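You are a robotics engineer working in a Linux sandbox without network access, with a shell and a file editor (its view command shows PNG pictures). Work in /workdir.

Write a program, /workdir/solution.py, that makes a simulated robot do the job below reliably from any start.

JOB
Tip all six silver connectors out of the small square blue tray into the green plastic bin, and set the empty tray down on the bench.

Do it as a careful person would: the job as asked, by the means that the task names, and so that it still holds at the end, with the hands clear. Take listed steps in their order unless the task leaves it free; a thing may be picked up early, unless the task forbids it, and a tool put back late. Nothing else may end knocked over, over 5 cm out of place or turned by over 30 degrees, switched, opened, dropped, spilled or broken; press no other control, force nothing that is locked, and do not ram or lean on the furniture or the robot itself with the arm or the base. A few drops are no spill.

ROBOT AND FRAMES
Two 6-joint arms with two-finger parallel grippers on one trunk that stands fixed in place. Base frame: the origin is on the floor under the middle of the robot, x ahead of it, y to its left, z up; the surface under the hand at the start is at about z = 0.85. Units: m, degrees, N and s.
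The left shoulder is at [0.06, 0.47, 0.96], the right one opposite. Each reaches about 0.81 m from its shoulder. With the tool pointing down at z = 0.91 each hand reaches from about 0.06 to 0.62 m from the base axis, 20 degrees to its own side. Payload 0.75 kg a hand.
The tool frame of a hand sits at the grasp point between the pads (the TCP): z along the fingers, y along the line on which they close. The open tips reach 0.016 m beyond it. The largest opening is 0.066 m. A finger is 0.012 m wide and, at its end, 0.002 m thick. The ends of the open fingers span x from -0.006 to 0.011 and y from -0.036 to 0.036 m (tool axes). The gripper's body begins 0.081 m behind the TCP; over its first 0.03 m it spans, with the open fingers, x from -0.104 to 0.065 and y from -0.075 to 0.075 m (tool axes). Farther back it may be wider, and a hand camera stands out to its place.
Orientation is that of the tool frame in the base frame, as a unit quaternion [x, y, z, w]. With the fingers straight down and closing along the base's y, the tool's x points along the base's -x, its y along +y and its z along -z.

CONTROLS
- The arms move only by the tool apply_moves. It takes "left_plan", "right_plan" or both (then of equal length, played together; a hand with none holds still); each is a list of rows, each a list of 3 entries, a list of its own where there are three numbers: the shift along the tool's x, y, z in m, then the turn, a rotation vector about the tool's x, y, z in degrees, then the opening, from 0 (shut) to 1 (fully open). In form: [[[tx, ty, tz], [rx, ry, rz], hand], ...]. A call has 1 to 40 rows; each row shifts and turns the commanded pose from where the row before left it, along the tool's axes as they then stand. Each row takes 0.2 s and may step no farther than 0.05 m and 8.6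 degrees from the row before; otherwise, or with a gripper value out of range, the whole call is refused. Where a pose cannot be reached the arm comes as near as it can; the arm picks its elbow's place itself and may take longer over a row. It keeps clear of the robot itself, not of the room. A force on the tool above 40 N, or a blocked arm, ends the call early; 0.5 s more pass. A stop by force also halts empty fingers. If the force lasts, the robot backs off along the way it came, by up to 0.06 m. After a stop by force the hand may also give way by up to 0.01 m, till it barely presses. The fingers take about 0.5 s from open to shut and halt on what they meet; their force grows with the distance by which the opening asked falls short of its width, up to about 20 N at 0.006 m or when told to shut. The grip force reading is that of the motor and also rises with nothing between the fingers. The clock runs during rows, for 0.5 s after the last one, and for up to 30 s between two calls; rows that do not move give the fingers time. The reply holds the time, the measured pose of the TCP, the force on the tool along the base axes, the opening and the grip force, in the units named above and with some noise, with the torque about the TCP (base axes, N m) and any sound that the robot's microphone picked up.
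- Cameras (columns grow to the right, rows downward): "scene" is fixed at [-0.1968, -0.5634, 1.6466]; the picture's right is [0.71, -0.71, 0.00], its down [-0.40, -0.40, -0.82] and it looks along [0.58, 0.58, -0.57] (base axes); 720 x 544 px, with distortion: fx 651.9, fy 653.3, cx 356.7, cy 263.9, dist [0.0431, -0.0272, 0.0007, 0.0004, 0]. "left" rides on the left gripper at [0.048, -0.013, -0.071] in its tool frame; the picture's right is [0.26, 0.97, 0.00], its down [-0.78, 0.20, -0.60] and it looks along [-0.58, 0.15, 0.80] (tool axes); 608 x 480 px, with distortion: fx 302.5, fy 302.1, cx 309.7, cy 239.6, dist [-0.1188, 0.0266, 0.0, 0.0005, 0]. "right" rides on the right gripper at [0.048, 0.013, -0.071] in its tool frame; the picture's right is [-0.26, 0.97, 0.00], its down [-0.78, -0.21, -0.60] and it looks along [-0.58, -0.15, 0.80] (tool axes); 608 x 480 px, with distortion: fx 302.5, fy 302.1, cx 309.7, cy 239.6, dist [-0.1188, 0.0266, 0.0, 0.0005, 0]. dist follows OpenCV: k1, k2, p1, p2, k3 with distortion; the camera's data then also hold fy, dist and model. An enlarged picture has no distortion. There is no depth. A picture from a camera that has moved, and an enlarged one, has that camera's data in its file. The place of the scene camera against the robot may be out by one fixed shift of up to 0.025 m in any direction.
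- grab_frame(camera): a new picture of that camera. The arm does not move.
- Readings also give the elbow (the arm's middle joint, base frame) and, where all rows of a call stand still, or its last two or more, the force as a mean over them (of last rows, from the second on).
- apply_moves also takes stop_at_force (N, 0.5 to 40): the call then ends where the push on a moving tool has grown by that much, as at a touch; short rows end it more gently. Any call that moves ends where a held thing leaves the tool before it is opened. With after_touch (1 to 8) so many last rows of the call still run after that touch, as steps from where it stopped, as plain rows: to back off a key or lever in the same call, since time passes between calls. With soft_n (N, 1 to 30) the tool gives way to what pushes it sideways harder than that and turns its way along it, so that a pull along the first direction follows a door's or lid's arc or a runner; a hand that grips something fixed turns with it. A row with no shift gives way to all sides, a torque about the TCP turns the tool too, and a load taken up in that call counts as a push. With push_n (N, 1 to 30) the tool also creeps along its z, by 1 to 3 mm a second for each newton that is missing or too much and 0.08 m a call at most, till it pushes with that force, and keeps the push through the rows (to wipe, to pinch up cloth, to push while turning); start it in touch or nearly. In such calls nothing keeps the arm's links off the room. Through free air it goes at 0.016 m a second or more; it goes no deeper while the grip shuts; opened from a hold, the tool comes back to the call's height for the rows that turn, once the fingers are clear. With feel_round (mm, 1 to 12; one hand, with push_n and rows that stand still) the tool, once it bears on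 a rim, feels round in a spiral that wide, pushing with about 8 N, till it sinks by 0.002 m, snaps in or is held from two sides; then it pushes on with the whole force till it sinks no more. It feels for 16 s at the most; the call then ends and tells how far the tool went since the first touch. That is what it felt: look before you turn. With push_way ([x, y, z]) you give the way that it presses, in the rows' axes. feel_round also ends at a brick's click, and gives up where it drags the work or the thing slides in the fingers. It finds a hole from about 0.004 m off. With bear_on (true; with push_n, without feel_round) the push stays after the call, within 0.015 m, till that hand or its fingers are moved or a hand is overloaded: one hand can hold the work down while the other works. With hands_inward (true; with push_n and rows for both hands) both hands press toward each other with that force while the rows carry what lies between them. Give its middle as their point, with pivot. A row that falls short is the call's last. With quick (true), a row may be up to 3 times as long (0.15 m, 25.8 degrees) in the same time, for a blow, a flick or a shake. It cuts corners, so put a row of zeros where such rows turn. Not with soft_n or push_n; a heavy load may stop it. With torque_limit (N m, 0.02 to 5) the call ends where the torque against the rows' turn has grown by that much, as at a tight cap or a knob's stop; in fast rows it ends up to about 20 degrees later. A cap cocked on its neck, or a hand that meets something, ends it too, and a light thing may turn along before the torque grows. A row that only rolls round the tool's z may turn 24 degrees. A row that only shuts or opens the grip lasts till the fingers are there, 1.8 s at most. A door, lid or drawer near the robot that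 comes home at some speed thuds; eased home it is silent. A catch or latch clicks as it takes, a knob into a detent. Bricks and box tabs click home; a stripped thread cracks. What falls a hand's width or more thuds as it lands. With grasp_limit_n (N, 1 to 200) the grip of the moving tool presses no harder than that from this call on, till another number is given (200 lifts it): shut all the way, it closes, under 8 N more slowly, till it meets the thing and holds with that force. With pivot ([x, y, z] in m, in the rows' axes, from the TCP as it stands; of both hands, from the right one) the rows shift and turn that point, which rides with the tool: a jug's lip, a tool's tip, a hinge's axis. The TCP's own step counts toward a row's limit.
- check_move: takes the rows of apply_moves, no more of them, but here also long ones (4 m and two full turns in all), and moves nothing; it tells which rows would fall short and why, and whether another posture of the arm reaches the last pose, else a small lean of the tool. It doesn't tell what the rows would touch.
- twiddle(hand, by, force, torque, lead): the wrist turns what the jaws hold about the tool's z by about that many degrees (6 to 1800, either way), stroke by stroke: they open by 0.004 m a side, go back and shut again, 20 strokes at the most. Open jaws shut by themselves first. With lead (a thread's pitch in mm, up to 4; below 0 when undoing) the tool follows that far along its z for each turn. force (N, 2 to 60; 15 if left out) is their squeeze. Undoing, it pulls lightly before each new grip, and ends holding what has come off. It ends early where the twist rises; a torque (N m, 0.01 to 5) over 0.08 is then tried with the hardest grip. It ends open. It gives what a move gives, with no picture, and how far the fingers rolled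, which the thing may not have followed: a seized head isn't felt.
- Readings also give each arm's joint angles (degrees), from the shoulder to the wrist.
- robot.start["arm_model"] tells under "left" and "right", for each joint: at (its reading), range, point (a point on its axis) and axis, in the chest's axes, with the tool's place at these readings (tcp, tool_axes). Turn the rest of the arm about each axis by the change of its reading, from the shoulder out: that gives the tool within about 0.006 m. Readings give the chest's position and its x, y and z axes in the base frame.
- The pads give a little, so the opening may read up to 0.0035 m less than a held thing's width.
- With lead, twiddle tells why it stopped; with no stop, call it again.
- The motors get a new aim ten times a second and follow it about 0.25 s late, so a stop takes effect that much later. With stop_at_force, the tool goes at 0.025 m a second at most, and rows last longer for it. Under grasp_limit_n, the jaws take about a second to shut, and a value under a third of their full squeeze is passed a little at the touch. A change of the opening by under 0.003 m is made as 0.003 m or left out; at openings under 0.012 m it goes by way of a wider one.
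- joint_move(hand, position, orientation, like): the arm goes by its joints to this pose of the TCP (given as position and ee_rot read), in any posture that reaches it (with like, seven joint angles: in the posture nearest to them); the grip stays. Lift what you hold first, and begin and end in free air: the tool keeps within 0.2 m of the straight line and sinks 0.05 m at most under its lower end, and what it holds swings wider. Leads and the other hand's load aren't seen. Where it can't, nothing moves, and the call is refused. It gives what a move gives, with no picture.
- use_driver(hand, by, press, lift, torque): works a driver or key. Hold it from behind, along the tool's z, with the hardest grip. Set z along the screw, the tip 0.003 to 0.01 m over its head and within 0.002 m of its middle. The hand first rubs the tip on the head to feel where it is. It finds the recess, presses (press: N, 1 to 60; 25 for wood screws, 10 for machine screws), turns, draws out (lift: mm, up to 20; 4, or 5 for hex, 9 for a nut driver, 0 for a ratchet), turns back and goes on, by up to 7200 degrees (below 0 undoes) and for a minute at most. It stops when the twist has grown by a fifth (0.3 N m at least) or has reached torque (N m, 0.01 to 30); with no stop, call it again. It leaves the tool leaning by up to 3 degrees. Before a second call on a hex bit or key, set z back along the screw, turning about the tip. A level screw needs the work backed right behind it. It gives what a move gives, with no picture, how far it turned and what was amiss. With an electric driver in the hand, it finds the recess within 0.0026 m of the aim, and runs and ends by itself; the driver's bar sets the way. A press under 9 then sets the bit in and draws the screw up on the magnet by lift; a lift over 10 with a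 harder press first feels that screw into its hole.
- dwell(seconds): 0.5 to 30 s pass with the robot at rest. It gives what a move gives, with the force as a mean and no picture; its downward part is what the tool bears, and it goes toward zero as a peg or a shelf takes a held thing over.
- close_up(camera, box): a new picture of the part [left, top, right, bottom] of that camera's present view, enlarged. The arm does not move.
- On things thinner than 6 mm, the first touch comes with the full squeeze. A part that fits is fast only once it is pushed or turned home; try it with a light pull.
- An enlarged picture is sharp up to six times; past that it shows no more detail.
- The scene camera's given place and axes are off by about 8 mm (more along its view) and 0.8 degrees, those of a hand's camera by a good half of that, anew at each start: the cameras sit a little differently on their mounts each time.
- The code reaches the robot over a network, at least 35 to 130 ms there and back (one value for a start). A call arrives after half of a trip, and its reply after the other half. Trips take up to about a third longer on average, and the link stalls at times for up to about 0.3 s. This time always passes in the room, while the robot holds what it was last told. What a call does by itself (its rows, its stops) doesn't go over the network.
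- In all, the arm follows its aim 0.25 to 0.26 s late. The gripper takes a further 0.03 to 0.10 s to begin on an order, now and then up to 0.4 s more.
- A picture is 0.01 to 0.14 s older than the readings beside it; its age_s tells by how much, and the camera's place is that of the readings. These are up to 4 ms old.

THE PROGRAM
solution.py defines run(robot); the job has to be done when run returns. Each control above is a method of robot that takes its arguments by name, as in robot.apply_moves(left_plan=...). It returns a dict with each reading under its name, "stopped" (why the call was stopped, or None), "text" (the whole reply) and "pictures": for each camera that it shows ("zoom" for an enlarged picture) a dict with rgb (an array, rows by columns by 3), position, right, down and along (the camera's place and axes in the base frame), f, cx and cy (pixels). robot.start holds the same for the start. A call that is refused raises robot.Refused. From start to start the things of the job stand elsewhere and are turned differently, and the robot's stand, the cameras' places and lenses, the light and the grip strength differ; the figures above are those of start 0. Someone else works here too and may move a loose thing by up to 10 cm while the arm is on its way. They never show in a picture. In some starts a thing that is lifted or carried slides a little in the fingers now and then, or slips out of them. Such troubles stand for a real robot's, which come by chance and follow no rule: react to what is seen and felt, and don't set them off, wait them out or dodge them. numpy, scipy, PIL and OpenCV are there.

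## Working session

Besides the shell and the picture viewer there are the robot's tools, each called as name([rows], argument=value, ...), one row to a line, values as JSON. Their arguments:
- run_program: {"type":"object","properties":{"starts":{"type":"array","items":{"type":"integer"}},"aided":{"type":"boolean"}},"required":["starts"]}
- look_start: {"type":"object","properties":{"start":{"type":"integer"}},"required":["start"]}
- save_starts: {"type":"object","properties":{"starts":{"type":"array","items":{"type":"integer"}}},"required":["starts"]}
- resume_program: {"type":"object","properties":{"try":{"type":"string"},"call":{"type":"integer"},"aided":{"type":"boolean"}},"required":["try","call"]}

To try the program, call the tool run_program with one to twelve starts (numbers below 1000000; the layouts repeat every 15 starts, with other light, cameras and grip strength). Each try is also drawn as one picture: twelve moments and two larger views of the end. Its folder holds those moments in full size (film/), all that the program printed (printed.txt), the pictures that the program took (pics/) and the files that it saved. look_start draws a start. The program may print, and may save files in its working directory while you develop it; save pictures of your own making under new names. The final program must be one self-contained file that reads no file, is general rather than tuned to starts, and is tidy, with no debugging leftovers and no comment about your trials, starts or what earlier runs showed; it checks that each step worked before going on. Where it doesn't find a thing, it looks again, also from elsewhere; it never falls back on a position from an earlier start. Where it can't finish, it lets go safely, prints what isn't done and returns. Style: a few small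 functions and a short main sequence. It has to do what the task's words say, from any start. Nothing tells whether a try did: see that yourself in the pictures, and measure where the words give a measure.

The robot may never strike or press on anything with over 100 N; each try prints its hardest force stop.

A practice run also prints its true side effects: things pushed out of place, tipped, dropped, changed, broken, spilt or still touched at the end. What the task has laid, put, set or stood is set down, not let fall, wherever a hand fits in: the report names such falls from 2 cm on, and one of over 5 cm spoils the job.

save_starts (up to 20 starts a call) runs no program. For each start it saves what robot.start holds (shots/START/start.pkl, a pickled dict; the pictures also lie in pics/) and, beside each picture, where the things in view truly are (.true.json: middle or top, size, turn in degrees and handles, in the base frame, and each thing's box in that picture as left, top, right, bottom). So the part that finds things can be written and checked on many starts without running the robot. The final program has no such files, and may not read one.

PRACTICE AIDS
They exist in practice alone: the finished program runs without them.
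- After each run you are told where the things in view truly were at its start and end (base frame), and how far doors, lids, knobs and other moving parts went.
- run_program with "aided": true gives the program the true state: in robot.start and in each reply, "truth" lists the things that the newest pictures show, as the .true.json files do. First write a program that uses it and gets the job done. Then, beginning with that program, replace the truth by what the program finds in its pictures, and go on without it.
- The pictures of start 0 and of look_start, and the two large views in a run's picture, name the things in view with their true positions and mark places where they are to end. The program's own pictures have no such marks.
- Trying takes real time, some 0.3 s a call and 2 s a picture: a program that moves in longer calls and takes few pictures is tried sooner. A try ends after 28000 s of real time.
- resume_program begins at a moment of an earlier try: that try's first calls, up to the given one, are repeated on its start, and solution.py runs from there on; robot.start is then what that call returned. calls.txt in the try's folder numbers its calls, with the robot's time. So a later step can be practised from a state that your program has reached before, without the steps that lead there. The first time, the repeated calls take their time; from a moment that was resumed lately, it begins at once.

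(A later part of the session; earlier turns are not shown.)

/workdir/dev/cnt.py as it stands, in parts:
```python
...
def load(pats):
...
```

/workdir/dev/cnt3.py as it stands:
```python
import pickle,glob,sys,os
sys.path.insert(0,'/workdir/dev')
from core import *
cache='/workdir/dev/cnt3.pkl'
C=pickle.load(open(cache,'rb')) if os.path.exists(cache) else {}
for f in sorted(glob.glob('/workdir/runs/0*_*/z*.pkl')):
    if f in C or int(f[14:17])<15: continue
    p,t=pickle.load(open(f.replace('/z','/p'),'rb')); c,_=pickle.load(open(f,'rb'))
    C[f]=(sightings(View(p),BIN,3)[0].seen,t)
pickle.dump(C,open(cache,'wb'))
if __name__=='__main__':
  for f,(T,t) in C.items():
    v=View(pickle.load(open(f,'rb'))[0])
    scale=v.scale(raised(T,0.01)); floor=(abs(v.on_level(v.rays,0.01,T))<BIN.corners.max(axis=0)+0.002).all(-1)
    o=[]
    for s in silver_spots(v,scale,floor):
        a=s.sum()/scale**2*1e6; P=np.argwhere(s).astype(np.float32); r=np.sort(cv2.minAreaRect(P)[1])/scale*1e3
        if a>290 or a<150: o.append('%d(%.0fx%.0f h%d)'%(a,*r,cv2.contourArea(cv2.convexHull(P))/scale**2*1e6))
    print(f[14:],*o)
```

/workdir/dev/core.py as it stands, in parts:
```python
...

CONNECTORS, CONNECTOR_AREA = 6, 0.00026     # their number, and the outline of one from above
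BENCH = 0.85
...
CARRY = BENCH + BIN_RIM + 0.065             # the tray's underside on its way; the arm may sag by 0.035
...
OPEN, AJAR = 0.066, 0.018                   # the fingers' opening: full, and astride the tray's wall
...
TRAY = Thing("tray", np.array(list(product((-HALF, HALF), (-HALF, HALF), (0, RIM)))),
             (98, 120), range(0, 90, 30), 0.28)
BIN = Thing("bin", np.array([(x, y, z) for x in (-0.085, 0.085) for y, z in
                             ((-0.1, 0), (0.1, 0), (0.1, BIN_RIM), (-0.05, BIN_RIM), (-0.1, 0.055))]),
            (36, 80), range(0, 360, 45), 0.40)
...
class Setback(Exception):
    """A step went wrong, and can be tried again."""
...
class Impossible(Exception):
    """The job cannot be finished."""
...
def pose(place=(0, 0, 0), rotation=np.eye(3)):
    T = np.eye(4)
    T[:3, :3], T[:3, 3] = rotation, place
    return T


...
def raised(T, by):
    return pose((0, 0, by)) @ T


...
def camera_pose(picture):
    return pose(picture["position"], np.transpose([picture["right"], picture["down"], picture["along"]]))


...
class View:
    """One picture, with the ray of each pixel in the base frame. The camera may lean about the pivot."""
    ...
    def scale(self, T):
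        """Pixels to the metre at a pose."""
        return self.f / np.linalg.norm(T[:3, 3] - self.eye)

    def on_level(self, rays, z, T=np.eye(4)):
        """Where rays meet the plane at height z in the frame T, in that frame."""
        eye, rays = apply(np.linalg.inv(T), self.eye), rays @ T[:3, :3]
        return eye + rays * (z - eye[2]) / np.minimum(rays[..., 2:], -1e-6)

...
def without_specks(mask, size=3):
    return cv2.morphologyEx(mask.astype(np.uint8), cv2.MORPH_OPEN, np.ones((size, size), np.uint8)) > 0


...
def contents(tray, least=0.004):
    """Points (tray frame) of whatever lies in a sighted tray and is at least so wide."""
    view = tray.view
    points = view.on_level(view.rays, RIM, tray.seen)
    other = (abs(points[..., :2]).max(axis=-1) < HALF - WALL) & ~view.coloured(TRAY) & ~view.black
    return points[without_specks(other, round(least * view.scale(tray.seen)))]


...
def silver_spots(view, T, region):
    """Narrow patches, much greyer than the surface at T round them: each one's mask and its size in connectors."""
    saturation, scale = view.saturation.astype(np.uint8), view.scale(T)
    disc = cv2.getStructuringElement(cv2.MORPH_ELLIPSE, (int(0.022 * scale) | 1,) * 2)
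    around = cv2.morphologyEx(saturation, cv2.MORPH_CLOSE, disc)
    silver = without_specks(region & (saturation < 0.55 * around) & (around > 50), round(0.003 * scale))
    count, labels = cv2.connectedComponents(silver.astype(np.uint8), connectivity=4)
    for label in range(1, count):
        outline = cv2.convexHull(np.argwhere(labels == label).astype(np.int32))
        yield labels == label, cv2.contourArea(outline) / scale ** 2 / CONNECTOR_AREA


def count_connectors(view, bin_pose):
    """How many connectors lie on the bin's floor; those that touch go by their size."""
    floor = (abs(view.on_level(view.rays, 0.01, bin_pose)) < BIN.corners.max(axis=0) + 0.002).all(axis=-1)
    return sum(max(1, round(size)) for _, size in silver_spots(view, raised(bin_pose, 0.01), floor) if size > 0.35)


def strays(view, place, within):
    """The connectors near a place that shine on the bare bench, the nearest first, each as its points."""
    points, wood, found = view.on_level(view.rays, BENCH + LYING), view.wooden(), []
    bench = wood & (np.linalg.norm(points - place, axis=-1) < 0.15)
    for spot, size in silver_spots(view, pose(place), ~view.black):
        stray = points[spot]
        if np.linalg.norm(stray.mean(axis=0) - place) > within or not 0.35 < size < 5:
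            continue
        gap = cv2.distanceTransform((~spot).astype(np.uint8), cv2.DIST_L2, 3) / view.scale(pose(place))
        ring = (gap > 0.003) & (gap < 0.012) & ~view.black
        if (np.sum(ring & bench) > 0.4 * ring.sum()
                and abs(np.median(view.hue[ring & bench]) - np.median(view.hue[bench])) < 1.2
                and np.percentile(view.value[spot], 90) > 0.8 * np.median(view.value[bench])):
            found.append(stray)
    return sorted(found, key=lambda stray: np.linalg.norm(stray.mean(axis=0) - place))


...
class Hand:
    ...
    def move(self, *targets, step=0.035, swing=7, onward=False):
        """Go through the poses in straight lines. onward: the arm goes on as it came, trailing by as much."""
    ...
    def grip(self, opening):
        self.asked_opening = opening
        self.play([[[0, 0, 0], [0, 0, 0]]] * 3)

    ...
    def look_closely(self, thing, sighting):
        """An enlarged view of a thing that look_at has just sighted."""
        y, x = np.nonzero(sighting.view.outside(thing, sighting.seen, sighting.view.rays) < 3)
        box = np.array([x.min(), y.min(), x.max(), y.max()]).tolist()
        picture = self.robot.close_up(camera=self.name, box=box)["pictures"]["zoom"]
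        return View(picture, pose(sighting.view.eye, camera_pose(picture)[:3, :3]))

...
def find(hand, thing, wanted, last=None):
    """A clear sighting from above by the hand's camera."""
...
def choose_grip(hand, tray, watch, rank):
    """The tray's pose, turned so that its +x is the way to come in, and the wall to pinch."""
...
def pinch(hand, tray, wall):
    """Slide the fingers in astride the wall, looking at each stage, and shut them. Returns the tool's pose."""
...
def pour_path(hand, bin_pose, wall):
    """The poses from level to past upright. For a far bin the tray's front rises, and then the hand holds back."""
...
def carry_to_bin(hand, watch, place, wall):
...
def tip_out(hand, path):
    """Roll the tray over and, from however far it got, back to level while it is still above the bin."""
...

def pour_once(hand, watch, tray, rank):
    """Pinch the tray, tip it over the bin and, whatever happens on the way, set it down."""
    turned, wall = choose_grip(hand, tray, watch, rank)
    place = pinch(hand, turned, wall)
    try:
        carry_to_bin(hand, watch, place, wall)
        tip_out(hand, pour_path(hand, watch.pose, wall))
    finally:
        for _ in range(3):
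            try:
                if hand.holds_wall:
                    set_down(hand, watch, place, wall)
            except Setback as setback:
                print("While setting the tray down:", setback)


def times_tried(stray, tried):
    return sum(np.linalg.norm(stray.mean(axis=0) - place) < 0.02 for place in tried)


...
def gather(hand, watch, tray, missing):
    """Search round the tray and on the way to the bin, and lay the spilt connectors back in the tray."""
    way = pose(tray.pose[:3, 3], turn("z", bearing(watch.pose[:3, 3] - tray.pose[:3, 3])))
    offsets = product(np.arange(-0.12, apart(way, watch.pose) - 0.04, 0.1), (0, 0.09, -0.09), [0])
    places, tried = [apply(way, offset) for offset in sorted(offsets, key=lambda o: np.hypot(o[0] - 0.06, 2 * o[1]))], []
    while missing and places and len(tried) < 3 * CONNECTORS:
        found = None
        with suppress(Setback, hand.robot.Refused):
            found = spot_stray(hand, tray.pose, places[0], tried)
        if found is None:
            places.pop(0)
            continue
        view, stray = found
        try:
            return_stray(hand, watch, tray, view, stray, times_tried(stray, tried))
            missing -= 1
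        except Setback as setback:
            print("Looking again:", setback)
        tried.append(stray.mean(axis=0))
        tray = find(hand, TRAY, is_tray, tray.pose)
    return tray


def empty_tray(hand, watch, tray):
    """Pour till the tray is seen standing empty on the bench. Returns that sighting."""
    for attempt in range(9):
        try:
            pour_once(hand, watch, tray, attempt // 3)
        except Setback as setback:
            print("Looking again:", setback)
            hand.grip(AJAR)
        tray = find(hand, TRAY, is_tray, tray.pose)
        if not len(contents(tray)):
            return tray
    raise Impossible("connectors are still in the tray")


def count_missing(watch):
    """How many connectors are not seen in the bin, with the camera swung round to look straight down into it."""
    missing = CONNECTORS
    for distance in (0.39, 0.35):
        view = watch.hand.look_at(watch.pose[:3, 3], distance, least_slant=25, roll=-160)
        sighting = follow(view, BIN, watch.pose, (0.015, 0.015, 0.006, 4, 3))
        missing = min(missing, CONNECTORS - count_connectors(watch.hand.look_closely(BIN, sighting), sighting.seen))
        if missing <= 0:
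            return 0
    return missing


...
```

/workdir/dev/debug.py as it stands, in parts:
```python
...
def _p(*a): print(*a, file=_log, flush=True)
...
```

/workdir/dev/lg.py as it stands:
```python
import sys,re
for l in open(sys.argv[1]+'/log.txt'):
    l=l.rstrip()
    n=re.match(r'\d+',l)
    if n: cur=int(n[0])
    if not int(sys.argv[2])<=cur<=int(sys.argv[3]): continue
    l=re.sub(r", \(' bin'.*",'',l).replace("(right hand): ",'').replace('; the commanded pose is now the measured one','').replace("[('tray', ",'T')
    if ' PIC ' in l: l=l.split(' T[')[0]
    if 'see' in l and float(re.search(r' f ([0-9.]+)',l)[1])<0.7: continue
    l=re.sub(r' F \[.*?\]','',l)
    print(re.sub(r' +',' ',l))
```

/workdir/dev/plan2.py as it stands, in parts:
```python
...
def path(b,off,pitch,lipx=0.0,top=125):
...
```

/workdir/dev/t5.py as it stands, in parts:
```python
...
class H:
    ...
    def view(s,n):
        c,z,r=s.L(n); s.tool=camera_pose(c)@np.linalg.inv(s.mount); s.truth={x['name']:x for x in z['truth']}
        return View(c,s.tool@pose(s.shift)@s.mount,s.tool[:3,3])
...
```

```bash
cd /workdir; cat > dev/cnt4.py <<'E'
import sys; sys.path.insert(0,'/workdir/dev')
from cnt3 import *
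def show(f):
    T,t=C[f]; c=pickle.load(open(f,'rb'))[0]; v=View(c)
    floor=(abs(v.on_level(v.rays,0.01,T))<BIN.corners.max(axis=0)+0.002).all(-1)
    im=c['rgb'].copy(); o=[]
    for s,size in silver_spots(v,raised(T,0.01),floor):
        cv2.drawContours(im,cv2.findContours(s.astype(np.uint8),0,1)[0],-1,(255,0,0),1); o.append(round(size,2))
    return np.hstack([im,np.repeat(v.saturation.astype(np.uint8)[...,None],3,2)]),o
if __name__=='__main__':
    for f in C:
        im,o=show(f); print(f[14:],sum(max(1,round(s)) for s in o if s>.35),o)
        if '021_start66/z049' in f: cv2.imwrite('/tmp/m.png',im[...,::-1])
E
python dev/cnt4.py
```

```text
015_start40/z052.pkl 6 [np.float64(0.58), np.float64(1.03), np.float64(0.62), np.float64(1.01), np.float64(0.89), np.float64(0.64)]
015_start41/z037.pkl 6 [np.float64(1.13), np.float64(0.77), np.float64(1.12), np.float64(0.05), np.float64(0.02), np.float64(0.99), np.float64(0.95), np.float64(0.95)]
015_start42/z052.pkl 6 [np.float64(0.94), np.float64(1.07), np.float64(0.97), np.float64(0.98), np.float64(1.12), np.float64(0.98)]
015_start43/z038.pkl 6 [np.float64(1.32), np.float64(1.09), np.float64(1.0), np.float64(0.99), np.float64(1.97)]
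015_start44/z052.pkl 6 [np.float64(0.92), np.float64(0.99), np.float64(1.01), np.float64(0.91), np.float64(0.05), np.float64(1.93)]
015_start45/z037.pkl 7 [np.float64(1.06), np.float64(0.98), np.float64(0.83), np.float64(0.82), np.float64(1.07), np.float64(0.93), np.float64(0.04), np.float64(0.68)]
015_start46/z037.pkl 6 [np.float64(0.26), np.float64(1.64), np.float64(2.19), np.float64(0.87), np.float64(0.62)]
015_start47/z041.pkl 6 [np.float64(1.08), np.float64(0.87), np.float64(0.92), np.float64(0.9), np.float64(0.61), np.float64(0.7)]
015_start48/z038.pkl 6 [np.float64(0.8), np.float64(1.18), np.float64(2.35), np.float64(2.14)]
015_start49/z066.pkl 6 [np.float64(0.68), np.float64(0.84), np.float64(1.04), np.float64(0.95), np.float64(0.88), np.float64(0.85)]
015_start50/z037.pkl 6 [np.float64(0.97), np.float64(1.1), np.float64(0.94), np.float64(0.72), np.float64(0.88), np.float64(0.88)]
015_start51/z037.pkl 6 [np.float64(0.75), np.float64(0.65), np.float64(0.94), np.float64(0.98), np.float64(0.86), np.float64(0.08), np.float64(0.83)]
017_start32/z037.pkl 6 [np.float64(1.01), np.float64(0.87), np.float64(0.69), np.float64(0.95), np.float64(0.82), np.float64(0.63)]
017_start43/z068.pkl 4 [np.float64(0.95), np.float64(1.07), np.float64(1.22), np.float64(0.94)]
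017_start43/z071.pkl 4 [np.float64(0.92), np.float64(1.08), np.float64(1.31), np.float64(0.94)]
017_start48/z037.pkl 6 [np.float64(1.23), np.float64(1.07), np.float64(0.73), np.float64(1.03), np.float64(0.82), np.float64(0.86)]
017_start49/z054.pkl 6 [np.float64(1.15), np.float64(0.86), np.float64(0.87), np.float64(0.96), np.float64(0.95), np.float64(0.03), np.float64(0.51)]
017_start58/z052.pkl 6 [np.float64(1.03), np.float64(1.07), np.float64(1.0), np.float64(1.07), np.float64(0.91), np.float64(0.85)]
017_start61/z037.pkl 6 [np.float64(0.89), np.float64(0.86), np.float64(0.98), np.float64(0.58), np.float64(0.9), np.float64(0.88)]
017_start62/z037.pkl 6 [np.float64(1.03), np.float64(0.18), np.float64(0.97), np.float64(1.31), np.float64(0.46), np.float64(0.56), np.float64(0.74)]
017_start63/z037.pkl 7 [np.float64(1.0), np.float64(0.97), np.float64(2.56), np.float64(0.91), np.float64(0.73)]
017_start73/z037.pkl 6 [np.float64(0.87), np.float64(0.6), np.float64(0.89), np.float64(0.66), np.float64(0.81), np.float64(0.84)]
017_start76/z037.pkl 6 [np.float64(1.14), np.float64(0.75), np.float64(0.96), np.float64(1.0), np.float64(0.92), np.float64(0.09), np.float64(0.86)]
018_start43/z069.pkl 1 [np.float64(1.28)]
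018_start43/z072.pkl 1 [np.float64(1.31)]
019_start61/z094.pkl 6 [np.float64(0.89), np.float64(0.95), np.float64(1.01), np.float64(1.01), np.float64(0.58), np.float64(0.63)]
019_start62/z114.pkl 6 [np.float64(0.83), np.float64(0.88), np.float64(1.02), np.float64(0.08), np.float64(0.58), np.float64(1.14), np.float64(0.03), np.float64(0.79)]
019_start64/z084.pkl 6 [np.float64(0.98), np.float64(0.85), np.float64(0.89), np.float64(0.48), np.float64(0.87), np.float64(0.86)]
020_start61/z054.pkl 7 [np.float64(2.91), np.float64(1.08), np.float64(0.77), np.float64(0.81), np.float64(0.65)]
020_start62/z030.pkl 0 []
020_start62/z033.pkl 0 [np.float64(0.08), np.float64(0.04)]
020_start62/z257.pkl 6 [np.float64(0.74), np.float64(0.96), np.float64(0.09), np.float64(0.72), np.float64(0.8), np.float64(1.13), np.float64(0.93)]
020_start64/z030.pkl 0 []
020_start64/z033.pkl 0 [np.float64(0.04), np.float64(0.06)]
020_start64/z198.pkl 6 [np.float64(1.06), np.float64(0.92), np.float64(1.07), np.float64(0.92), np.float64(0.82), np.float64(0.9)]
020_start65/z030.pkl 0 []
020_start65/z033.pkl 0 [np.float64(0.02)]
020_start65/z185.pkl 6 [np.float64(0.74), np.float64(0.91), np.float64(0.61), np.float64(0.85), np.float64(0.95), np.float64(0.96)]
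021_start66/z049.pkl 7 [np.float64(0.79), np.float64(0.96), np.float64(0.8), np.float64(3.02), np.float64(0.83)]
021_start66/z052.pkl 7 [np.float64(0.82), np.float64(1.01), np.float64(0.75), np.float64(0.14), np.float64(2.61), np.float64(0.87), np.float64(0.06)]
021_start67/z051.pkl 7 [np.float64(1.03), np.float64(0.92), np.float64(0.72), np.float64(0.78), np.float64(1.0), np.float64(1.62)]
021_start68/z066.pkl 6 [np.float64(1.15), np.float64(0.99), np.float64(0.9), np.float64(0.95), np.float64(0.85), np.float64(0.75)]
021_start69/z049.pkl 6 [np.float64(1.13), np.float64(0.99), np.float64(0.99), np.float64(0.9), np.float64(0.81), np.float64(0.91)]
021_start70/z049.pkl 7 [np.float64(0.81), np.float64(0.88), np.float64(0.8), np.float64(2.99), np.float64(0.59)]
```

View /tmp/m.png

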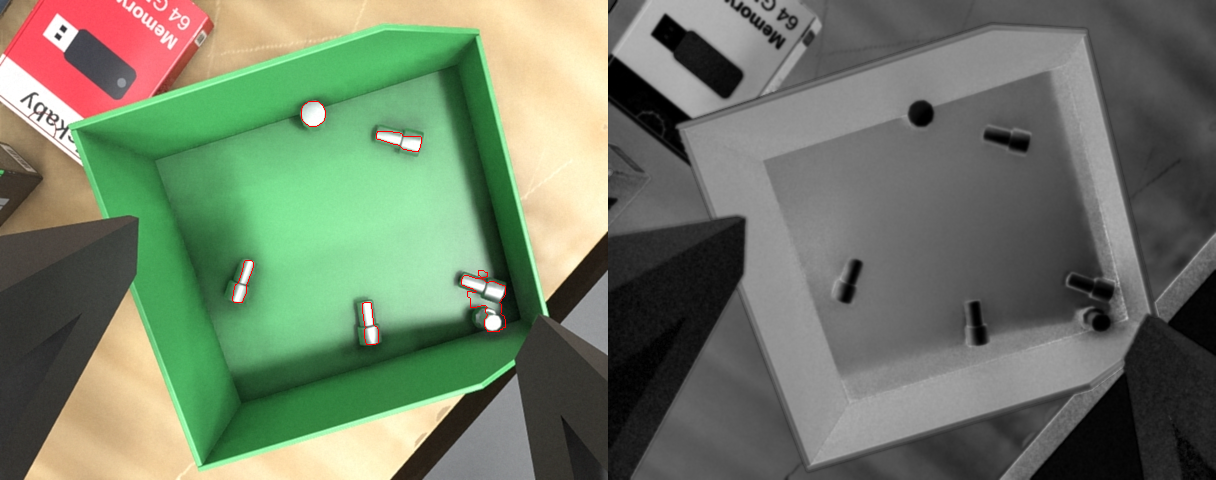

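```bash
cd /workdir; python - <<'E'
p='dev/core.py';s=open(p).read()
s=s.replace("return View(picture, pose(sighting.view.eye, camera_pose(picture)[:3, :3]))","return View(picture, pose(sighting.view.eye, self.lean @ camera_pose(picture)[:3, :3]))")
open(p,'w').write(s)
E
cat > dev/cnt5.py <<'E'
import sys; sys.path.insert(0,'/workdir/dev')
from cnt3 import *
D=[]
for f,(T,t) in C.items():
    v=View(pickle.load(open(f,'rb'))[0])
    floor=(abs(v.on_level(v.rays,0.01,T))<BIN.corners.max(axis=0)+0.002).all(-1)
    n=6
    if '017_start43' in f: n=4
    if '018_start43' in f: n=1
    if f[14:17]=='020' and f[-7:-4] in('030','033'): n=0
    D.append((f[14:],v,v.scale(raised(T,.01)),floor,n))
def spots(v,scale,floor,k,d,sp,hull,cap):
    sat=v.saturation.astype(np.uint8)
    disc=cv2.getStructuringElement(cv2.MORPH_ELLIPSE,(int(d*scale)|1,)*2)
    around=cv2.morphologyEx(sat,cv2.MORPH_CLOSE,disc).astype(float)
    if cap: around=np.minimum(around,cv2.medianBlur(sat,int(cap*scale)|1)*1.1)
    m=without_specks(floor&(sat<k*around)&(around>50),round(sp*scale))
    n,l=cv2.connectedComponents(m.astype(np.uint8),connectivity=4)
    return [(cv2.contourArea(cv2.convexHull(np.argwhere(l==i).astype(np.int32))) if hull else (l==i).sum())/scale**2/CONNECTOR_AREA for i in range(1,n)]
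for k,sp,hull,cap in product((.45,.5,.55,.6),(.003,),(1,0),(0,.04)):
    S=[spots(v,s,fl,k,.022,sp,hull,cap) for _,v,s,fl,_ in D]
    o=[]
    for A in (.7,.8,.9,1,1.1):
        e=[sum(max(1,round(x/A)) for x in s if x/A>.35)-d[4] for s,d in zip(S,D)]
        o.append(f'{A}: -{sum(x<0 for x in e)} +{sum(x>0 for x in e)}')
    print(k,sp,hull,cap,' | '.join(o))
E
python dev/cnt5.py
```

```text
0.45 0.003 1 0 0.7: -2 +12 | 0.8: -3 +5 | 0.9: -4 +1 | 1: -5 +0 | 1.1: -5 +0
0.45 0.003 1 0.04 0.7: -5 +9 | 0.8: -5 +1 | 0.9: -9 +0 | 1: -9 +0 | 1.1: -9 +0
0.45 0.003 0 0 0.7: -2 +8 | 0.8: -3 +3 | 0.9: -4 +0 | 1: -6 +0 | 1.1: -7 +0
0.45 0.003 0 0.04 0.7: -5 +7 | 0.8: -7 +3 | 0.9: -9 +0 | 1: -10 +0 | 1.1: -11 +0
0.5 0.003 1 0 0.7: -1 +19 | 0.8: -2 +8 | 0.9: -2 +3 | 1: -2 +3 | 1.1: -3 +1
0.5 0.003 1 0.04 0.7: -4 +15 | 0.8: -4 +6 | 0.9: -4 +1 | 1: -5 +1 | 1.1: -5 +0
0.5 0.003 0 0 0.7: -1 +13 | 0.8: -2 +6 | 0.9: -3 +1 | 1: -3 +0 | 1.1: -5 +0
0.5 0.003 0 0.04 0.7: -4 +11 | 0.8: -5 +4 | 0.9: -6 +0 | 1: -6 +0 | 1.1: -7 +0
0.55 0.003 1 0 0.7: -0 +29 | 0.8: -0 +16 | 0.9: -0 +8 | 1: -0 +7 | 1.1: -1 +4
0.55 0.003 1 0.04 0.7: -4 +21 | 0.8: -4 +10 | 0.9: -4 +3 | 1: -4 +2 | 1.1: -5 +1
0.55 0.003 0 0 0.7: -0 +27 | 0.8: -0 +10 | 0.9: -1 +3 | 1: -2 +1 | 1.1: -3 +1
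0.55 0.003 0 0.04 0.7: -3 +16 | 0.8: -4 +5 | 0.9: -5 +1 | 1: -6 +0 | 1.1: -7 +0
0.6 0.003 1 0 0.7: -0 +34 | 0.8: -0 +19 | 0.9: -0 +13 | 1: -0 +8 | 1.1: -0 +7
0.6 0.003 1 0.04 0.7: -2 +26 | 0.8: -2 +13 | 0.9: -2 +8 | 1: -2 +4 | 1.1: -3 +1
0.6 0.003 0 0 0.7: -0 +34 | 0.8: -0 +15 | 0.9: -0 +8 | 1: -1 +6 | 1.1: -2 +1
0.6 0.003 0 0.04 0.7: -1 +24 | 0.8: -2 +9 | 0.9: -3 +3 | 1: -3 +0 | 1.1: -4 +0
```

```bash
cd /workdir; python - <<'E'
s=open('dev/cnt5.py').read()
s=s[:s.index('for k,sp,hull,cap in')]
s=s.replace("if cap: around=np.minimum(around,cv2.medianBlur(sat,int(cap*scale)|1)*1.1)","grey=v.value*(1-v.saturation/255); low=cv2.morphologyEx(grey.astype(np.float32),cv2.MORPH_OPEN,disc)")
s=s.replace("&(around>50),","&(around>50)&(grey>cap*low),")
s+='''
for k,sp,hull,cap in product((.55,.6,.7),(.003,),(1,0),(1.2,1.5,1.8)):
    S=[spots(v,s,fl,k,.022,sp,hull,cap) for _,v,s,fl,_ in D]
    o=[]
    for A in (.7,.8,.9,1,1.1):
        e=[sum(max(1,round(x/A)) for x in s if x/A>.35)-d[4] for s,d in zip(S,D)]
        o.append(f'{A}: -{sum(x<0 for x in e)} +{sum(x>0 for x in e)}')
    print(k,sp,hull,cap,' | '.join(o))
'''
open('dev/cnt6.py','w').write(s)
E
python dev/cnt6.py
```

```text
0.55 0.003 1 1.2 0.7: -0 +26 | 0.8: -0 +13 | 0.9: -0 +6 | 1: -0 +6 | 1.1: -1 +3
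0.55 0.003 1 1.5 0.7: -0 +22 | 0.8: -0 +12 | 0.9: -0 +7 | 1: -0 +6 | 1.1: -2 +4
0.55 0.003 1 1.8 0.7: -2 +20 | 0.8: -3 +12 | 0.9: -5 +3 | 1: -9 +1 | 1.1: -13 +1
0.55 0.003 0 1.2 0.7: -0 +23 | 0.8: -0 +10 | 0.9: -1 +3 | 1: -2 +1 | 1.1: -3 +1
0.55 0.003 0 1.5 0.7: -0 +19 | 0.8: -0 +9 | 0.9: -1 +4 | 1: -2 +1 | 1.1: -2 +1
0.55 0.003 0 1.8 0.7: -2 +15 | 0.8: -4 +9 | 0.9: -4 +4 | 1: -7 +2 | 1.1: -11 +1
0.6 0.003 1 1.2 0.7: -0 +34 | 0.8: -0 +18 | 0.9: -0 +12 | 1: -0 +8 | 1.1: -0 +6
0.6 0.003 1 1.5 0.7: -0 +29 | 0.8: -0 +14 | 0.9: -0 +10 | 1: -0 +8 | 1.1: -1 +6
0.6 0.003 1 1.8 0.7: -2 +21 | 0.8: -3 +12 | 0.9: -5 +4 | 1: -9 +2 | 1.1: -13 +1
0.6 0.003 0 1.2 0.7: -0 +32 | 0.8: -0 +14 | 0.9: -0 +8 | 1: -1 +5 | 1.1: -3 +1
0.6 0.003 0 1.5 0.7: -0 +23 | 0.8: -0 +13 | 0.9: -1 +7 | 1: -2 +2 | 1.1: -2 +1
0.6 0.003 0 1.8 0.7: -2 +20 | 0.8: -4 +11 | 0.9: -4 +5 | 1: -7 +2 | 1.1: -11 +1
0.7 0.003 1 1.2 0.7: -0 +38 | 0.8: -0 +29 | 0.9: -0 +19 | 1: -0 +12 | 1.1: -0 +10
0.7 0.003 1 1.5 0.7: -0 +32 | 0.8: -0 +23 | 0.9: -0 +12 | 1: -0 +9 | 1.1: -1 +7
0.7 0.003 1 1.8 0.7: -0 +23 | 0.8: -0 +15 | 0.9: -5 +9 | 1: -9 +2 | 1.1: -12 +1
0.7 0.003 0 1.2 0.7: -0 +38 | 0.8: -0 +27 | 0.9: -0 +15 | 1: -0 +6 | 1.1: -0 +5
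0.7 0.003 0 1.5 0.7: -0 +29 | 0.8: -0 +19 | 0.9: -0 +9 | 1: -1 +7 | 1.1: -2 +4
0.7 0.003 0 1.8 0.7: -0 +21 | 0.8: -1 +16 | 0.9: -4 +8 | 1: -6 +3 | 1.1: -11 +1
```

```bash
cd /workdir; python - <<'E'
s=open('dev/cnt5.py').read()
s=s[:s.index('for k,sp,hull,cap in')]
s+='''
for f,v,s,fl,n in D:
    a=spots(v,s,fl,.55,.022,.003,0,0); h=spots(v,s,fl,.55,.022,.003,1,0)
    o=[(round(float(x),2),round(float(y),2)) for x,y in zip(a,h) if y>1.3 or 0.15<x<0.55]
    if o: print(f,n,sum(x>.35 for x in a),o)
'''
open('dev/cnt7.py','w').write(s)
E
python dev/cnt7.py
```

```text
015_start43/z038.pkl 6 5 [(1.34, 1.32), (1.65, 1.97)]
015_start44/z052.pkl 6 5 [(1.39, 1.93)]
015_start46/z037.pkl 6 4 [(0.26, 0.26), (1.31, 1.64), (1.71, 2.19)]
015_start48/z038.pkl 6 4 [(1.73, 2.35), (1.71, 2.14)]
017_start43/z071.pkl 4 4 [(1.21, 1.31)]
017_start62/z037.pkl 6 6 [(0.21, 0.18), (1.18, 1.31), (0.45, 0.46)]
017_start63/z037.pkl 6 5 [(1.98, 2.56)]
018_start43/z072.pkl 1 1 [(1.3, 1.31)]
019_start64/z084.pkl 6 6 [(0.5, 0.48)]
020_start61/z054.pkl 6 5 [(2.41, 2.91)]
021_start66/z049.pkl 6 5 [(2.35, 3.02)]
021_start66/z052.pkl 6 5 [(0.17, 0.14), (2.14, 2.61)]
021_start67/z051.pkl 6 6 [(1.29, 1.62)]
021_start70/z049.pkl 6 5 [(1.96, 2.99)]
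```

```bash
cd /workdir; python - <<'E'
p='dev/core.py';s=open(p).read()
s=s.replace("CONNECTORS, CONNECTOR_AREA = 6, 0.00026     # their number, and the outline of one from above","CONNECTORS, CONNECTOR_AREA = 6, 0.0004      # their number, and the most that one covers")
s=s.replace("return sum(max(1, round(size)) for _, size in silver_spots(view, raised(bin_pose, 0.01), floor) if size > 0.35)","return sum(int(np.ceil(size)) for _, size in silver_spots(view, raised(bin_pose, 0.01), floor))")
s=s.replace("""        yield labels == label, cv2.contourArea(outline) / scale ** 2 / CONNECTOR_AREA
""","""        size = cv2.contourArea(outline) / scale ** 2 / CONNECTOR_AREA
        if size > 0.23:
            yield labels == label, size
""")
s=s.replace("> within or not 0.35 < size < 5:","> within or size > 3.3:")
open(p,'w').write(s)
E
cat > dev/cnt8.py <<'E'
import sys; sys.path.insert(0,'/workdir/dev')
from cnt3 import *
for f,(T,t) in C.items():
    n=count_connectors(View(pickle.load(open(f,'rb'))[0]),T)
    if n!=6: print(f[14:],n)
E
python dev/cnt8.py; python dev/ev.py 021;  python dev/lg.py runs/021_start66 52 83 | cut -c1-130 | grep -v "PIC"
```

```text
015_start45/z037.pkl 7
017_start43/z068.pkl 4
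017_start43/z071.pkl 4
018_start43/z069.pkl 1
018_start43/z072.pkl 1
020_start62/z030.pkl 0
020_start62/z033.pkl 0
020_start64/z030.pkl 0
020_start64/z033.pkl 0
020_start65/z030.pkl 0
020_start65/z033.pkl 0
021_start67/z051.pkl 7
021_start66 in 6/6 | C [-16.4, -59.3, 21.5] [ 2 -1 8] dy 2 o 0.0021 held [-4. 3.7] e 0.63 f 0.96 tip [ 13.1 -51.6 6.6] D 0.686 nose 0 back 0 count 5 count 5 | Looking again: the tray is no longer where it was; Not done: 1 of the 6 connectors are not seen in the bin; 
021_start67 in 6/6 | C [-14., -56., 23.9] [1 0 8] dy 1 o 0.002 held [-4.4 4.6] e 0.61 f 0.92 tip [ 10.3 -50.1 7.3] D 0.646 nose 0 back 0 count 6 | Looking again: the tray is no longer where it was; Done; 
021_start68 in 6/6 | C [-14.2, -55.4, 25.1] [ 2 -1 11] dy -1 o 0.002 STOP 27 30.7 r carry_to_bstopped in row 6 (right hand): the held thing left the tool; the comma | C [-15.6, -56.9, 22.8] [ 1 1 11] dy 0 o 0.002 held [-1.9 -2.6] e 0.62 f 0.80 tip [ 4.7 -51. 7. ] D 0.655 nose 0 back 0 count 6 | Looking again: the tray is no longer where it was; Looking again: stopped in row 6 (right hand): the held thing left the tool; the commanded pose is now the measured one; Done; 
021_start69 in 6/6 | C [-14.2, -55.4, 23.2] [ 1 -2 6] dy 2 o 0.0021 held [-3.6 5.6] e 0.61 f 0.94 tip [ 8.9 -50.8 10.5] D 0.685 nose 4 back 0 count 6 | Looking again: the tray is no longer where it was; Done; 
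021_start70 in 6/6 | C [-12.9, -53.7, 24.3] [3 1 9] dy 2 o 0.0019 held [-3.6 4. ] e 0.62 f 0.95 tip [ 9.1 -50.7 7.6] D 0.671 nose 4 back 0 count 7 | Looking again: the tray is no longer where it was; Done; 
 see bin [0.3243 0.1616 0.8546] yaw -37.2 lean [ 3.1 -2.6] e 0.98 f 0.92
 count 5
54 82.2 l find 23 [0.2526, 0.1847, 1.1546] trail [ 0 1 -1] o 0.066 T[0.352, -0.146, 0.858], -179.0, 0)
 see bin [0.3245 0.1605 0.8515] yaw -37.8 lean [ 0.3 -0.1] e 0.99 f 0.96
 see bin [0.5461 0.5549 0.8503] yaw 32.0 lean [1.8 0. ] e 0.61 f 0.77
56 84.4 l locate 5 [0.1418, 0.2946, 1.2007] trail [ 0 -4 -2] o 0.066 T[0.352, -0.146, 0.858], -179.0, 0)
 see bin [0.31 0.1506 0.8551] yaw -37.9 lean [ 1.7 -1.4] e 1.00 f 0.98
58 87.5 r spot_stray 12 [0.3088, -0.0801, 1.0374] trail [-1 -2 -3] o 0.0657 T[0.352, -0.146, 0.858], -179.0, 0)
60 89.0 r spot_stray 3 [0.3195, -0.1673, 1.0293] trail [ 2 4 -11] o 0.0657 T[0.352, -0.146, 0.858], -179.0, 0)
62 90.7 r spot_stray 5 [0.2845, -0.013, 1.037] trail [-1 -2 -3] o 0.0657 T[0.352, -0.146, 0.858], -179.0, 0)
64 93.0 r spot_stray 8 [0.3299, -0.2565, 1.034] trail [ 3 6 -7] o 0.0657 T[0.352, -0.146, 0.858], -179.0, 0)
66 95.0 r spot_stray 6 [0.223, -0.0952, 1.0366] trail [ 1 -2 -4] o 0.0657 T[0.352, -0.146, 0.858], -179.0, 0)
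68 96.7 r spot_stray 5 [0.3723, -0.0882, 1.0376] trail [-3 0 -2] o 0.0657 T[0.352, -0.146, 0.858], -179.0, 0)
70 98.7 r spot_stray 6 [0.2345, -0.1831, 1.0331] trail [ 4 4 -7] o 0.0657 T[0.352, -0.146, 0.858], -179.0, 0)
72 100.6 r spot_stray 6 [0.4037, -0.1565, 1.0388] trail [-3 1 -2] o 0.0657 T[0.352, -0.146, 0.858], -179.0, 0)
74 102.9 r spot_stray 8 [0.2086, -0.0131, 1.0362] trail [ 0 -1 -4] o 0.0657 T[0.352, -0.146, 0.858], -179.0, 0)
76 104.7 r spot_stray 5 [0.3479, -0.0212, 1.0354] trail [-4 0 -5] o 0.0657 T[0.352, -0.146, 0.858], -179.0, 0)
78 107.2 r spot_stray 9 [0.2404, -0.2717, 1.0361] trail [ 2 6 -4] o 0.0657 T[0.352, -0.146, 0.858], -179.0, 0)
80 109.1 r spot_stray 6 [0.4141, -0.2483, 1.0406] trail [-3 1 0] o 0.0657 T[0.352, -0.146, 0.858], -179.0, 0)
82 111.5 r withdraw 8 [0.3056, -0.4669, 1.1537] trail [ 5 3 -4] o 0.0657 T[0.352, -0.146, 0.858], -179.0, 0)
83 113.7 l withdraw 8 [0.2969, 0.4679, 1.1582] trail [-3 -2 0] o 0.066 T[0.352, -0.146, 0.858], -179.0, 0)
shifts [array([ 0.0065, 0.0018, -0.0029]), array([0.0063, 0.0033, 0.0042])]
```

```bash
cd /workdir; grep -h "left the tool" runs/*/log.txt | awk '{print $4}' | sort | uniq -c; grep -l "set_down.*left the tool" runs/*/log.txt;  grep -l "tip_out.*left the tool" runs/*/log.txt; grep -c "" runs/*/printed.txt | wc -l; grep -H "While" runs/*/printed.txt
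```

```text
      1 [
     20 carry_to_bin
      1 return_stray
      1 run
      1 set_down
runs/015_start49/log.txt
106
```

```bash
cd /workdir; python dev/lg.py runs/015_start49 18 70 | cut -c1-190 | grep -v "PIC\|see"; cat runs/015_start49/printed.txt; ls runs/015_start49; grep -h "left the tool" runs/*/log.txt | cut -c1-120
```

```text
19 18.9 r pinch 6 [0.5518, -0.308, 0.87] trail [0 0 8] o 0.0185 T[0.55, -0.25, 0.858], -180.0, 0)
20 20.3 r grip 3 [0.5529, -0.3075, 0.8702] trail [1 0 8] o 0.0022 T[0.551, -0.251, 0.858], 180.0, 0)
21 23.1 r carry_to_bin 10 [0.5524, -0.309, 0.9957] trail [ -1 -2 -49] o 0.0 stopped in row 9 the held thing left the tool T[0.551, -0.29, 0.858], 179.0, 0)
22 25.0 r grip 3 [0.5522, -0.3095, 0.9956] trail [ 0 -1 0] o 0.018 T[0.551, -0.29, 0.858], 179.0, 0)
23 26.0 r find 2 [0.5517, -0.3091, 1.0243] trail [ -1 0 -16] o 0.018 T[0.551, -0.29, 0.858], 179.0, 0)
24 28.4 r find 9 [0.4991, -0.2481, 1.0435] trail [ 1 -2 4] o 0.0658 T[0.551, -0.29, 0.858], 179.0, 0)
26 31.2 r pinch 9 [0.4318, -0.3443, 0.9328] trail [ 3 0 -3] o 0.0658 T[0.551, -0.29, 0.858], 179.0, 0)
28 33.3 r pinch 6 [0.4913, -0.3478, 0.9162] trail [-2 0 4] o 0.0182 T[0.551, -0.29, 0.858], 179.0, 0)
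30 34.7 r pinch 3 [0.5174, -0.3485, 0.8965] trail [-2 1 3] o 0.0182 T[0.551, -0.29, 0.858], 179.0, 0)
32 35.9 r pinch 2 [0.5302, -0.3482, 0.8907] trail [-1 1 4] o 0.0182 T[0.551, -0.29, 0.858], 179.0, 0)
34 37.9 r pinch 6 [0.5518, -0.3484, 0.8704] trail [ 2 2 11] o 0.0182 T[0.551, -0.29, 0.858], 179.0, 0)
35 39.3 r grip 3 [0.5523, -0.3486, 0.8704] trail [ 3 2 11] o 0.0022 T[0.551, -0.292, 0.858], 179.0, 0)
36 41.9 r carry_to_bin 10 [0.5513, -0.3496, 0.9823] trail [ -1 -1 -63] o 0.0 stopped in row 8 the held thing left the tool T[0.549, -0.318, 0.858], 180.0, 0)
37 43.4 r grip 3 [0.5513, -0.3497, 0.9822] trail [0 0 0] o 0.018 T[0.549, -0.318, 0.858], 180.0, 0)
38 44.4 r find 2 [0.5513, -0.3498, 1.0247] trail [ 0 0 -15] o 0.018 T[0.549, -0.318, 0.858], 180.0, 0)
39 46.8 r find 9 [0.4973, -0.2834, 1.0429] trail [-1 -2 3] o 0.0655 T[0.549, -0.318, 0.858], 180.0, 0)
41 49.6 r pinch 9 [0.4298, -0.3752, 0.9348] trail [ 2 -2 -2] o 0.0655 T[0.549, -0.318, 0.858], 180.0, 0)
43 51.8 r pinch 6 [0.4907, -0.3759, 0.916] trail [-2 0 3] o 0.0182 T[0.549, -0.318, 0.858], 180.0, 0)
45 53.2 r pinch 3 [0.5173, -0.3766, 0.8984] trail [-1 1 4] o 0.0182 T[0.549, -0.318, 0.858], 180.0, 0)
47 54.5 r pinch 2 [0.5287, -0.3769, 0.8901] trail [-1 0 4] o 0.0182 T[0.549, -0.318, 0.858], 180.0, 0)
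49 56.6 r pinch 6 [0.5506, -0.3742, 0.8701] trail [ 2 3 10] o 0.0182 T[0.549, -0.318, 0.858], 180.0, 0)
50 58.0 r grip 3 [0.5513, -0.3743, 0.8705] trail [ 3 3 10] o 0.0022 T[0.55, -0.318, 0.858], 180.0, 0)
51 60.6 r carry_to_bin 10 [0.5507, -0.3729, 1.0288] trail [ -1 1 -17] o 0.0022 T[0.55, -0.318, 1.015], 180.0, 2)
54 64.9 r carry_to_bin 16 [0.5337, 0.0079, 1.0434] trail [-1 0 -3] o 0.0022 T[0.507, 0.056, 1.024], -151.0, 4)
56 73.5 r tip_out 39 [0.4273, 0.1317, 1.1045] trail [-1 2 -5] o 0.002 thud, thud, thud, thud T[0.464, 0.116, 1.068], -109.0, 119)
57 74.8 r grip 3 [0.4271, 0.1318, 1.1048] trail [-1 2 -5] o 0.002 T[0.463, 0.116, 1.069], -109.0, 119)
58 80.2 r tip_out 24 [0.5353, 0.0123, 1.0407] trail [ 1 4 -25] o 0.002 T[0.51, 0.06, 1.01], -151.0, 12)
59 83.8 r set_down 16 [0.5485, -0.2815, 1.0412] trail [-3 93 -4] o 0.0 stopped in row 13 the held thing left the tool T[0.551, -0.183, 0.858], -172.0, 0)
60 86.0 r find 8 [0.4964, -0.3078, 1.0435] trail [0 0 4] o 0.0658 T[0.551, -0.183, 0.858], -172.0, 0)
62 87.7 r find 4 [0.483, -0.1938, 1.043] trail [ 1 -1 3] o 0.0658 T[0.551, -0.183, 0.858], -172.0, 0)
64 90.9 r withdraw 11 [0.3053, -0.4712, 1.1566] trail [ 5 -1 -2] o 0.0658 T[0.551, -0.183, 0.858], -172.0, 0)
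65 96.2 l check_bin 23 [0.472, 0.1119, 1.1279] trail [ 0 -4 -9] o 0.066 T[0.551, -0.183, 0.858], -172.0, 0)
 count 13 eye [0.001 0.007 0.362]
68 100.8 l withdraw 18 [0.3094, 0.4669, 1.1524] trail [ 9 -3 -6] o 0.066 T[0.551, -0.183, 0.858], -172.0, 0)
shifts [array([-0.0009, -0.002 , 0.0026]), array([ 0. , -0.0009, 0.0026])]
Looking again: stopped in row 9 (right hand): the held thing left the tool; the commanded pose is now the measured one
Looking again: stopped in row 8 (right hand): the held thing left the tool; the commanded pose is now the measured one
Done
calls.txt
film
film.png
log.txt
p001.pkl
p003.pkl
p005.pkl
p006.pkl
p008.pkl
p010.pkl
p012.pkl
p014.pkl
p016.pkl
p018.pkl
p025.pkl
p027.pkl
p029.pkl
p031.pkl
p033.pkl
p040.pkl
p042.pkl
p044.pkl
p046.pkl
p048.pkl
p052.pkl
p053.pkl
p055.pkl
p061.pkl
p063.pkl
p066.pkl
pics
printed.txt
solution.py
z066.pkl
over 20.8 err [  6. -17.  27.] stopped in row 10 (right hand): the held thing left the tool; the commanded pose is now t
19 21.7 r carry_to_bin 9 [0.455, -0.2059, 0.9882] trail [ -1  -1 -47] o 0.0 F [0.6, -1.5, -0.4] stopped in row 8 (right 
19 22.6 r carry_to_bin 9 [0.466, -0.224, 0.9717] trail [ -1  -1 -64] o 0.0 F [-2.9, -3.5, -2.5] stopped in row 7 (right 
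34 42.3 r carry_to_bin 9 [0.4614, -0.2457, 0.9552] trail [ -4  -2 -81] o 0.0 F [-0.5, -0.7, 0.2] stopped in row 6 (right
19 21.3 r carry_to_bin 9 [0.3918, -0.1391, 0.9826] trail [ -1  -1 -52] o 0.0 F [-1.1, -0.4, -0.5] stopped in row 8 (righ
34 38.5 r carry_to_bin 9 [0.3837, -0.1608, 0.9371] trail [ -2  -2 -97] o 0.0 F [-0.2, -1.7, -1.2] stopped in row 5 (righ
19 21.8 r carry_to_bin 9 [0.392, -0.1954, 0.9367] trail [ -2  -3 -95] o 0.0 F [-0.9, -0.3, 0.5] stopped in row 5 (right 
19 21.3 r carry_to_bin 9 [0.4009, -0.1547, 0.9564] trail [ -1  -2 -78] o 0.0 F [-1.3, -2.8, -1.8] stopped in row 6 (righ
53 59.5 r run 8 [0.5425, -0.3146, 0.9456] trail [  4   1 103] o 0.0 F [-3.0, -3.0, -1.4] stopped in row 6 (right hand): 
19 20.8 r carry_to_bin 10 [0.3968, -0.1968, 0.9397] trail [  -2   -3 -106] o 0.0 F [0.3, -0.2, 2.3] stopped in row 6 (ri
19 21.0 r carry_to_bin 10 [0.3501, -0.1425, 0.9813] trail [ -1  -2 -67] o 0.0 F [-0.9, -4.3, -0.7] stopped in row 8 (rig
19 21.9 r carry_to_bin 10 [0.4485, -0.1507, 0.9626] trail [ -1  -1 -82] o 0.0 F [-2.6, -5.5, -0.8] stopped in row 7 (rig
21 23.1 r carry_to_bin 10 [0.5524, -0.309, 0.9957] trail [ -1  -2 -49] o 0.0 F [-3.4, -3.0, -2.6] stopped in row 9 (righ
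36 41.9 r carry_to_bin 10 [0.5513, -0.3496, 0.9823] trail [ -1  -1 -63] o 0.0 F [-0.3, -2.0, 0.2] stopped in row 8 (righ
59 83.8 r set_down 16 [0.5485, -0.2815, 1.0412] trail [-3 93 -4] o 0.0 F [2.6, 2.1, 2.6] stopped in row 13 (right hand):
19 21.8 r carry_to_bin 10 [0.3979, -0.153, 0.9332] trail [  -2   -3 -111] o 0.0 F [-1.2, -5.5, 0.4] stopped in row 5 (ri
34 42.2 r carry_to_bin 10 [0.3929, -0.1568, 1.0242] trail [ -2  -1 -20] o 0.0 F [1.5, -1.8, 0.8] stopped in row 10 (righ
21 23.1 r carry_to_bin 10 [0.552, -0.309, 0.9871] trail [ -2  -2 -58] o 0.0 F [-2.7, -2.7, -2.6] stopped in row 8 (right
19 21.9 r carry_to_bin 10 [0.4013, -0.1512, 0.9858] trail [  0  -1 -58] o 0.0 F [0.4, -2.5, 0.5] stopped in row 8 (right
22 24.3 r carry_to_bin 11 [0.4017, -0.0418, 1.0393] trail [  -1 -149   -7] o 0.0 F [1.1, 0.8, 1.1] stopped in row 5 (rig
36 42.1 r carry_to_bin 10 [0.4255, -0.1844, 0.983] trail [ -2  -1 -61] o 0.0 F [-0.1, -0.6, -1.0] stopped in row 8 (righ
109 146.0 r return_stray 9 [0.4009, -0.0209, 0.8853] trail [-19 127 -34] o 0.0 F [8.3, 12.5, 3.6] stopped in row 3 (righ
19 23.4 r carry_to_bin 10 [0.3983, -0.1064, 0.9792] trail [  0  -2 -65] o 0.0 F [1.3, 2.6, 1.0] stopped in row 8 (right 
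27 30.7 r carry_to_bin 10 [0.4642, -0.2251, 0.9422] trail [  -3   -2 -104] o 0.0 F [-2.6, -1.9, -0.6] stopped in row 6 (
```

```bash
cd /workdir; python - <<'E'
p='dev/core.py';s=open(p).read()
a=s.index("def pour_once("); b=s.index("def times_tried(")
s=s[:a]+'''def put_back(hand, watch, place, wall, tries=3):
    """Set the tray down; after a setback once more, as long as it is still in the fingers."""
    try:
        if hand.holds_wall:
            set_down(hand, watch, place, wall)
    except Setback:
        if tries == 1 or not hand.holds_wall:
            raise
        put_back(hand, watch, place, wall, tries - 1)


def pour_once(hand, watch, tray, rank):
    """Pinch the tray, tip what it holds into the bin and, whatever happens on the way, put it back."""
    turned, wall = choose_grip(hand, tray, watch, rank)
    place = pinch(hand, turned, wall)
    try:
        if len(contents(tray)):
            carry_to_bin(hand, watch, place, wall)
            tip_out(hand, pour_path(hand, watch.pose, wall))
    finally:
        put_back(hand, watch, place, wall)


def empty_tray(hand, watch, tray):
    """Pour till the tray has been set down and is seen standing empty. Returns that sighting."""
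    for attempt in range(9):
        went_well = False
        try:
            pour_once(hand, watch, tray, attempt // 3)
            went_well = True
        except Setback as setback:
            print("Trying again:", setback)
            hand.grip(AJAR)
        tray = find(hand, TRAY, is_tray, tray.pose)
        if went_well and not len(contents(tray)):
            return tray
    raise Impossible("the tray has not been emptied and set down")


'''+s[b:]
a=s.rindex("def empty_tray("); b=s.index("def count_missing(")
s=s[:a]+s[b:]
s=s.replace('print("Looking again:", setback)','print("Trying again:", setback)')
open(p,'w').write(s)
E
awk 'length>120{print FILENAME": "FNR": "length}' dev/core.py; python -m pyflakes dev/core.py 2>&1 | head; wc -l dev/core.py
cat > dev/stage3.py <<'E'

# pretend that the empty tray slips out on its way back
_sd = set_down
_staged = []
def set_down(hand, watch, place, wall):
    if not _staged:
        _staged.append(1)
        rng = np.random.default_rng(int(abs(place[0, 3]) * 1e6))
        hand.move(pose((0, rng.uniform(0, 0.06), 0)) @ raised(place, CARRY - BENCH), step=0.025, swing=5)
        hand.grip(0.006)
        _p('STAGED', [(x['centre'], x['tilt']) for x in hand.robot.truth if x['name'] in ('screws tray',)])
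        raise Setback('staged drop')
    return _sd(hand, watch, place, wall)
E
cat dev/core.py dev/debug.py dev/stage3.py > solution.py
```

```text
dev/core.py: 724: 121
python3.13: No module named pyflakes
785 dev/core.py
```

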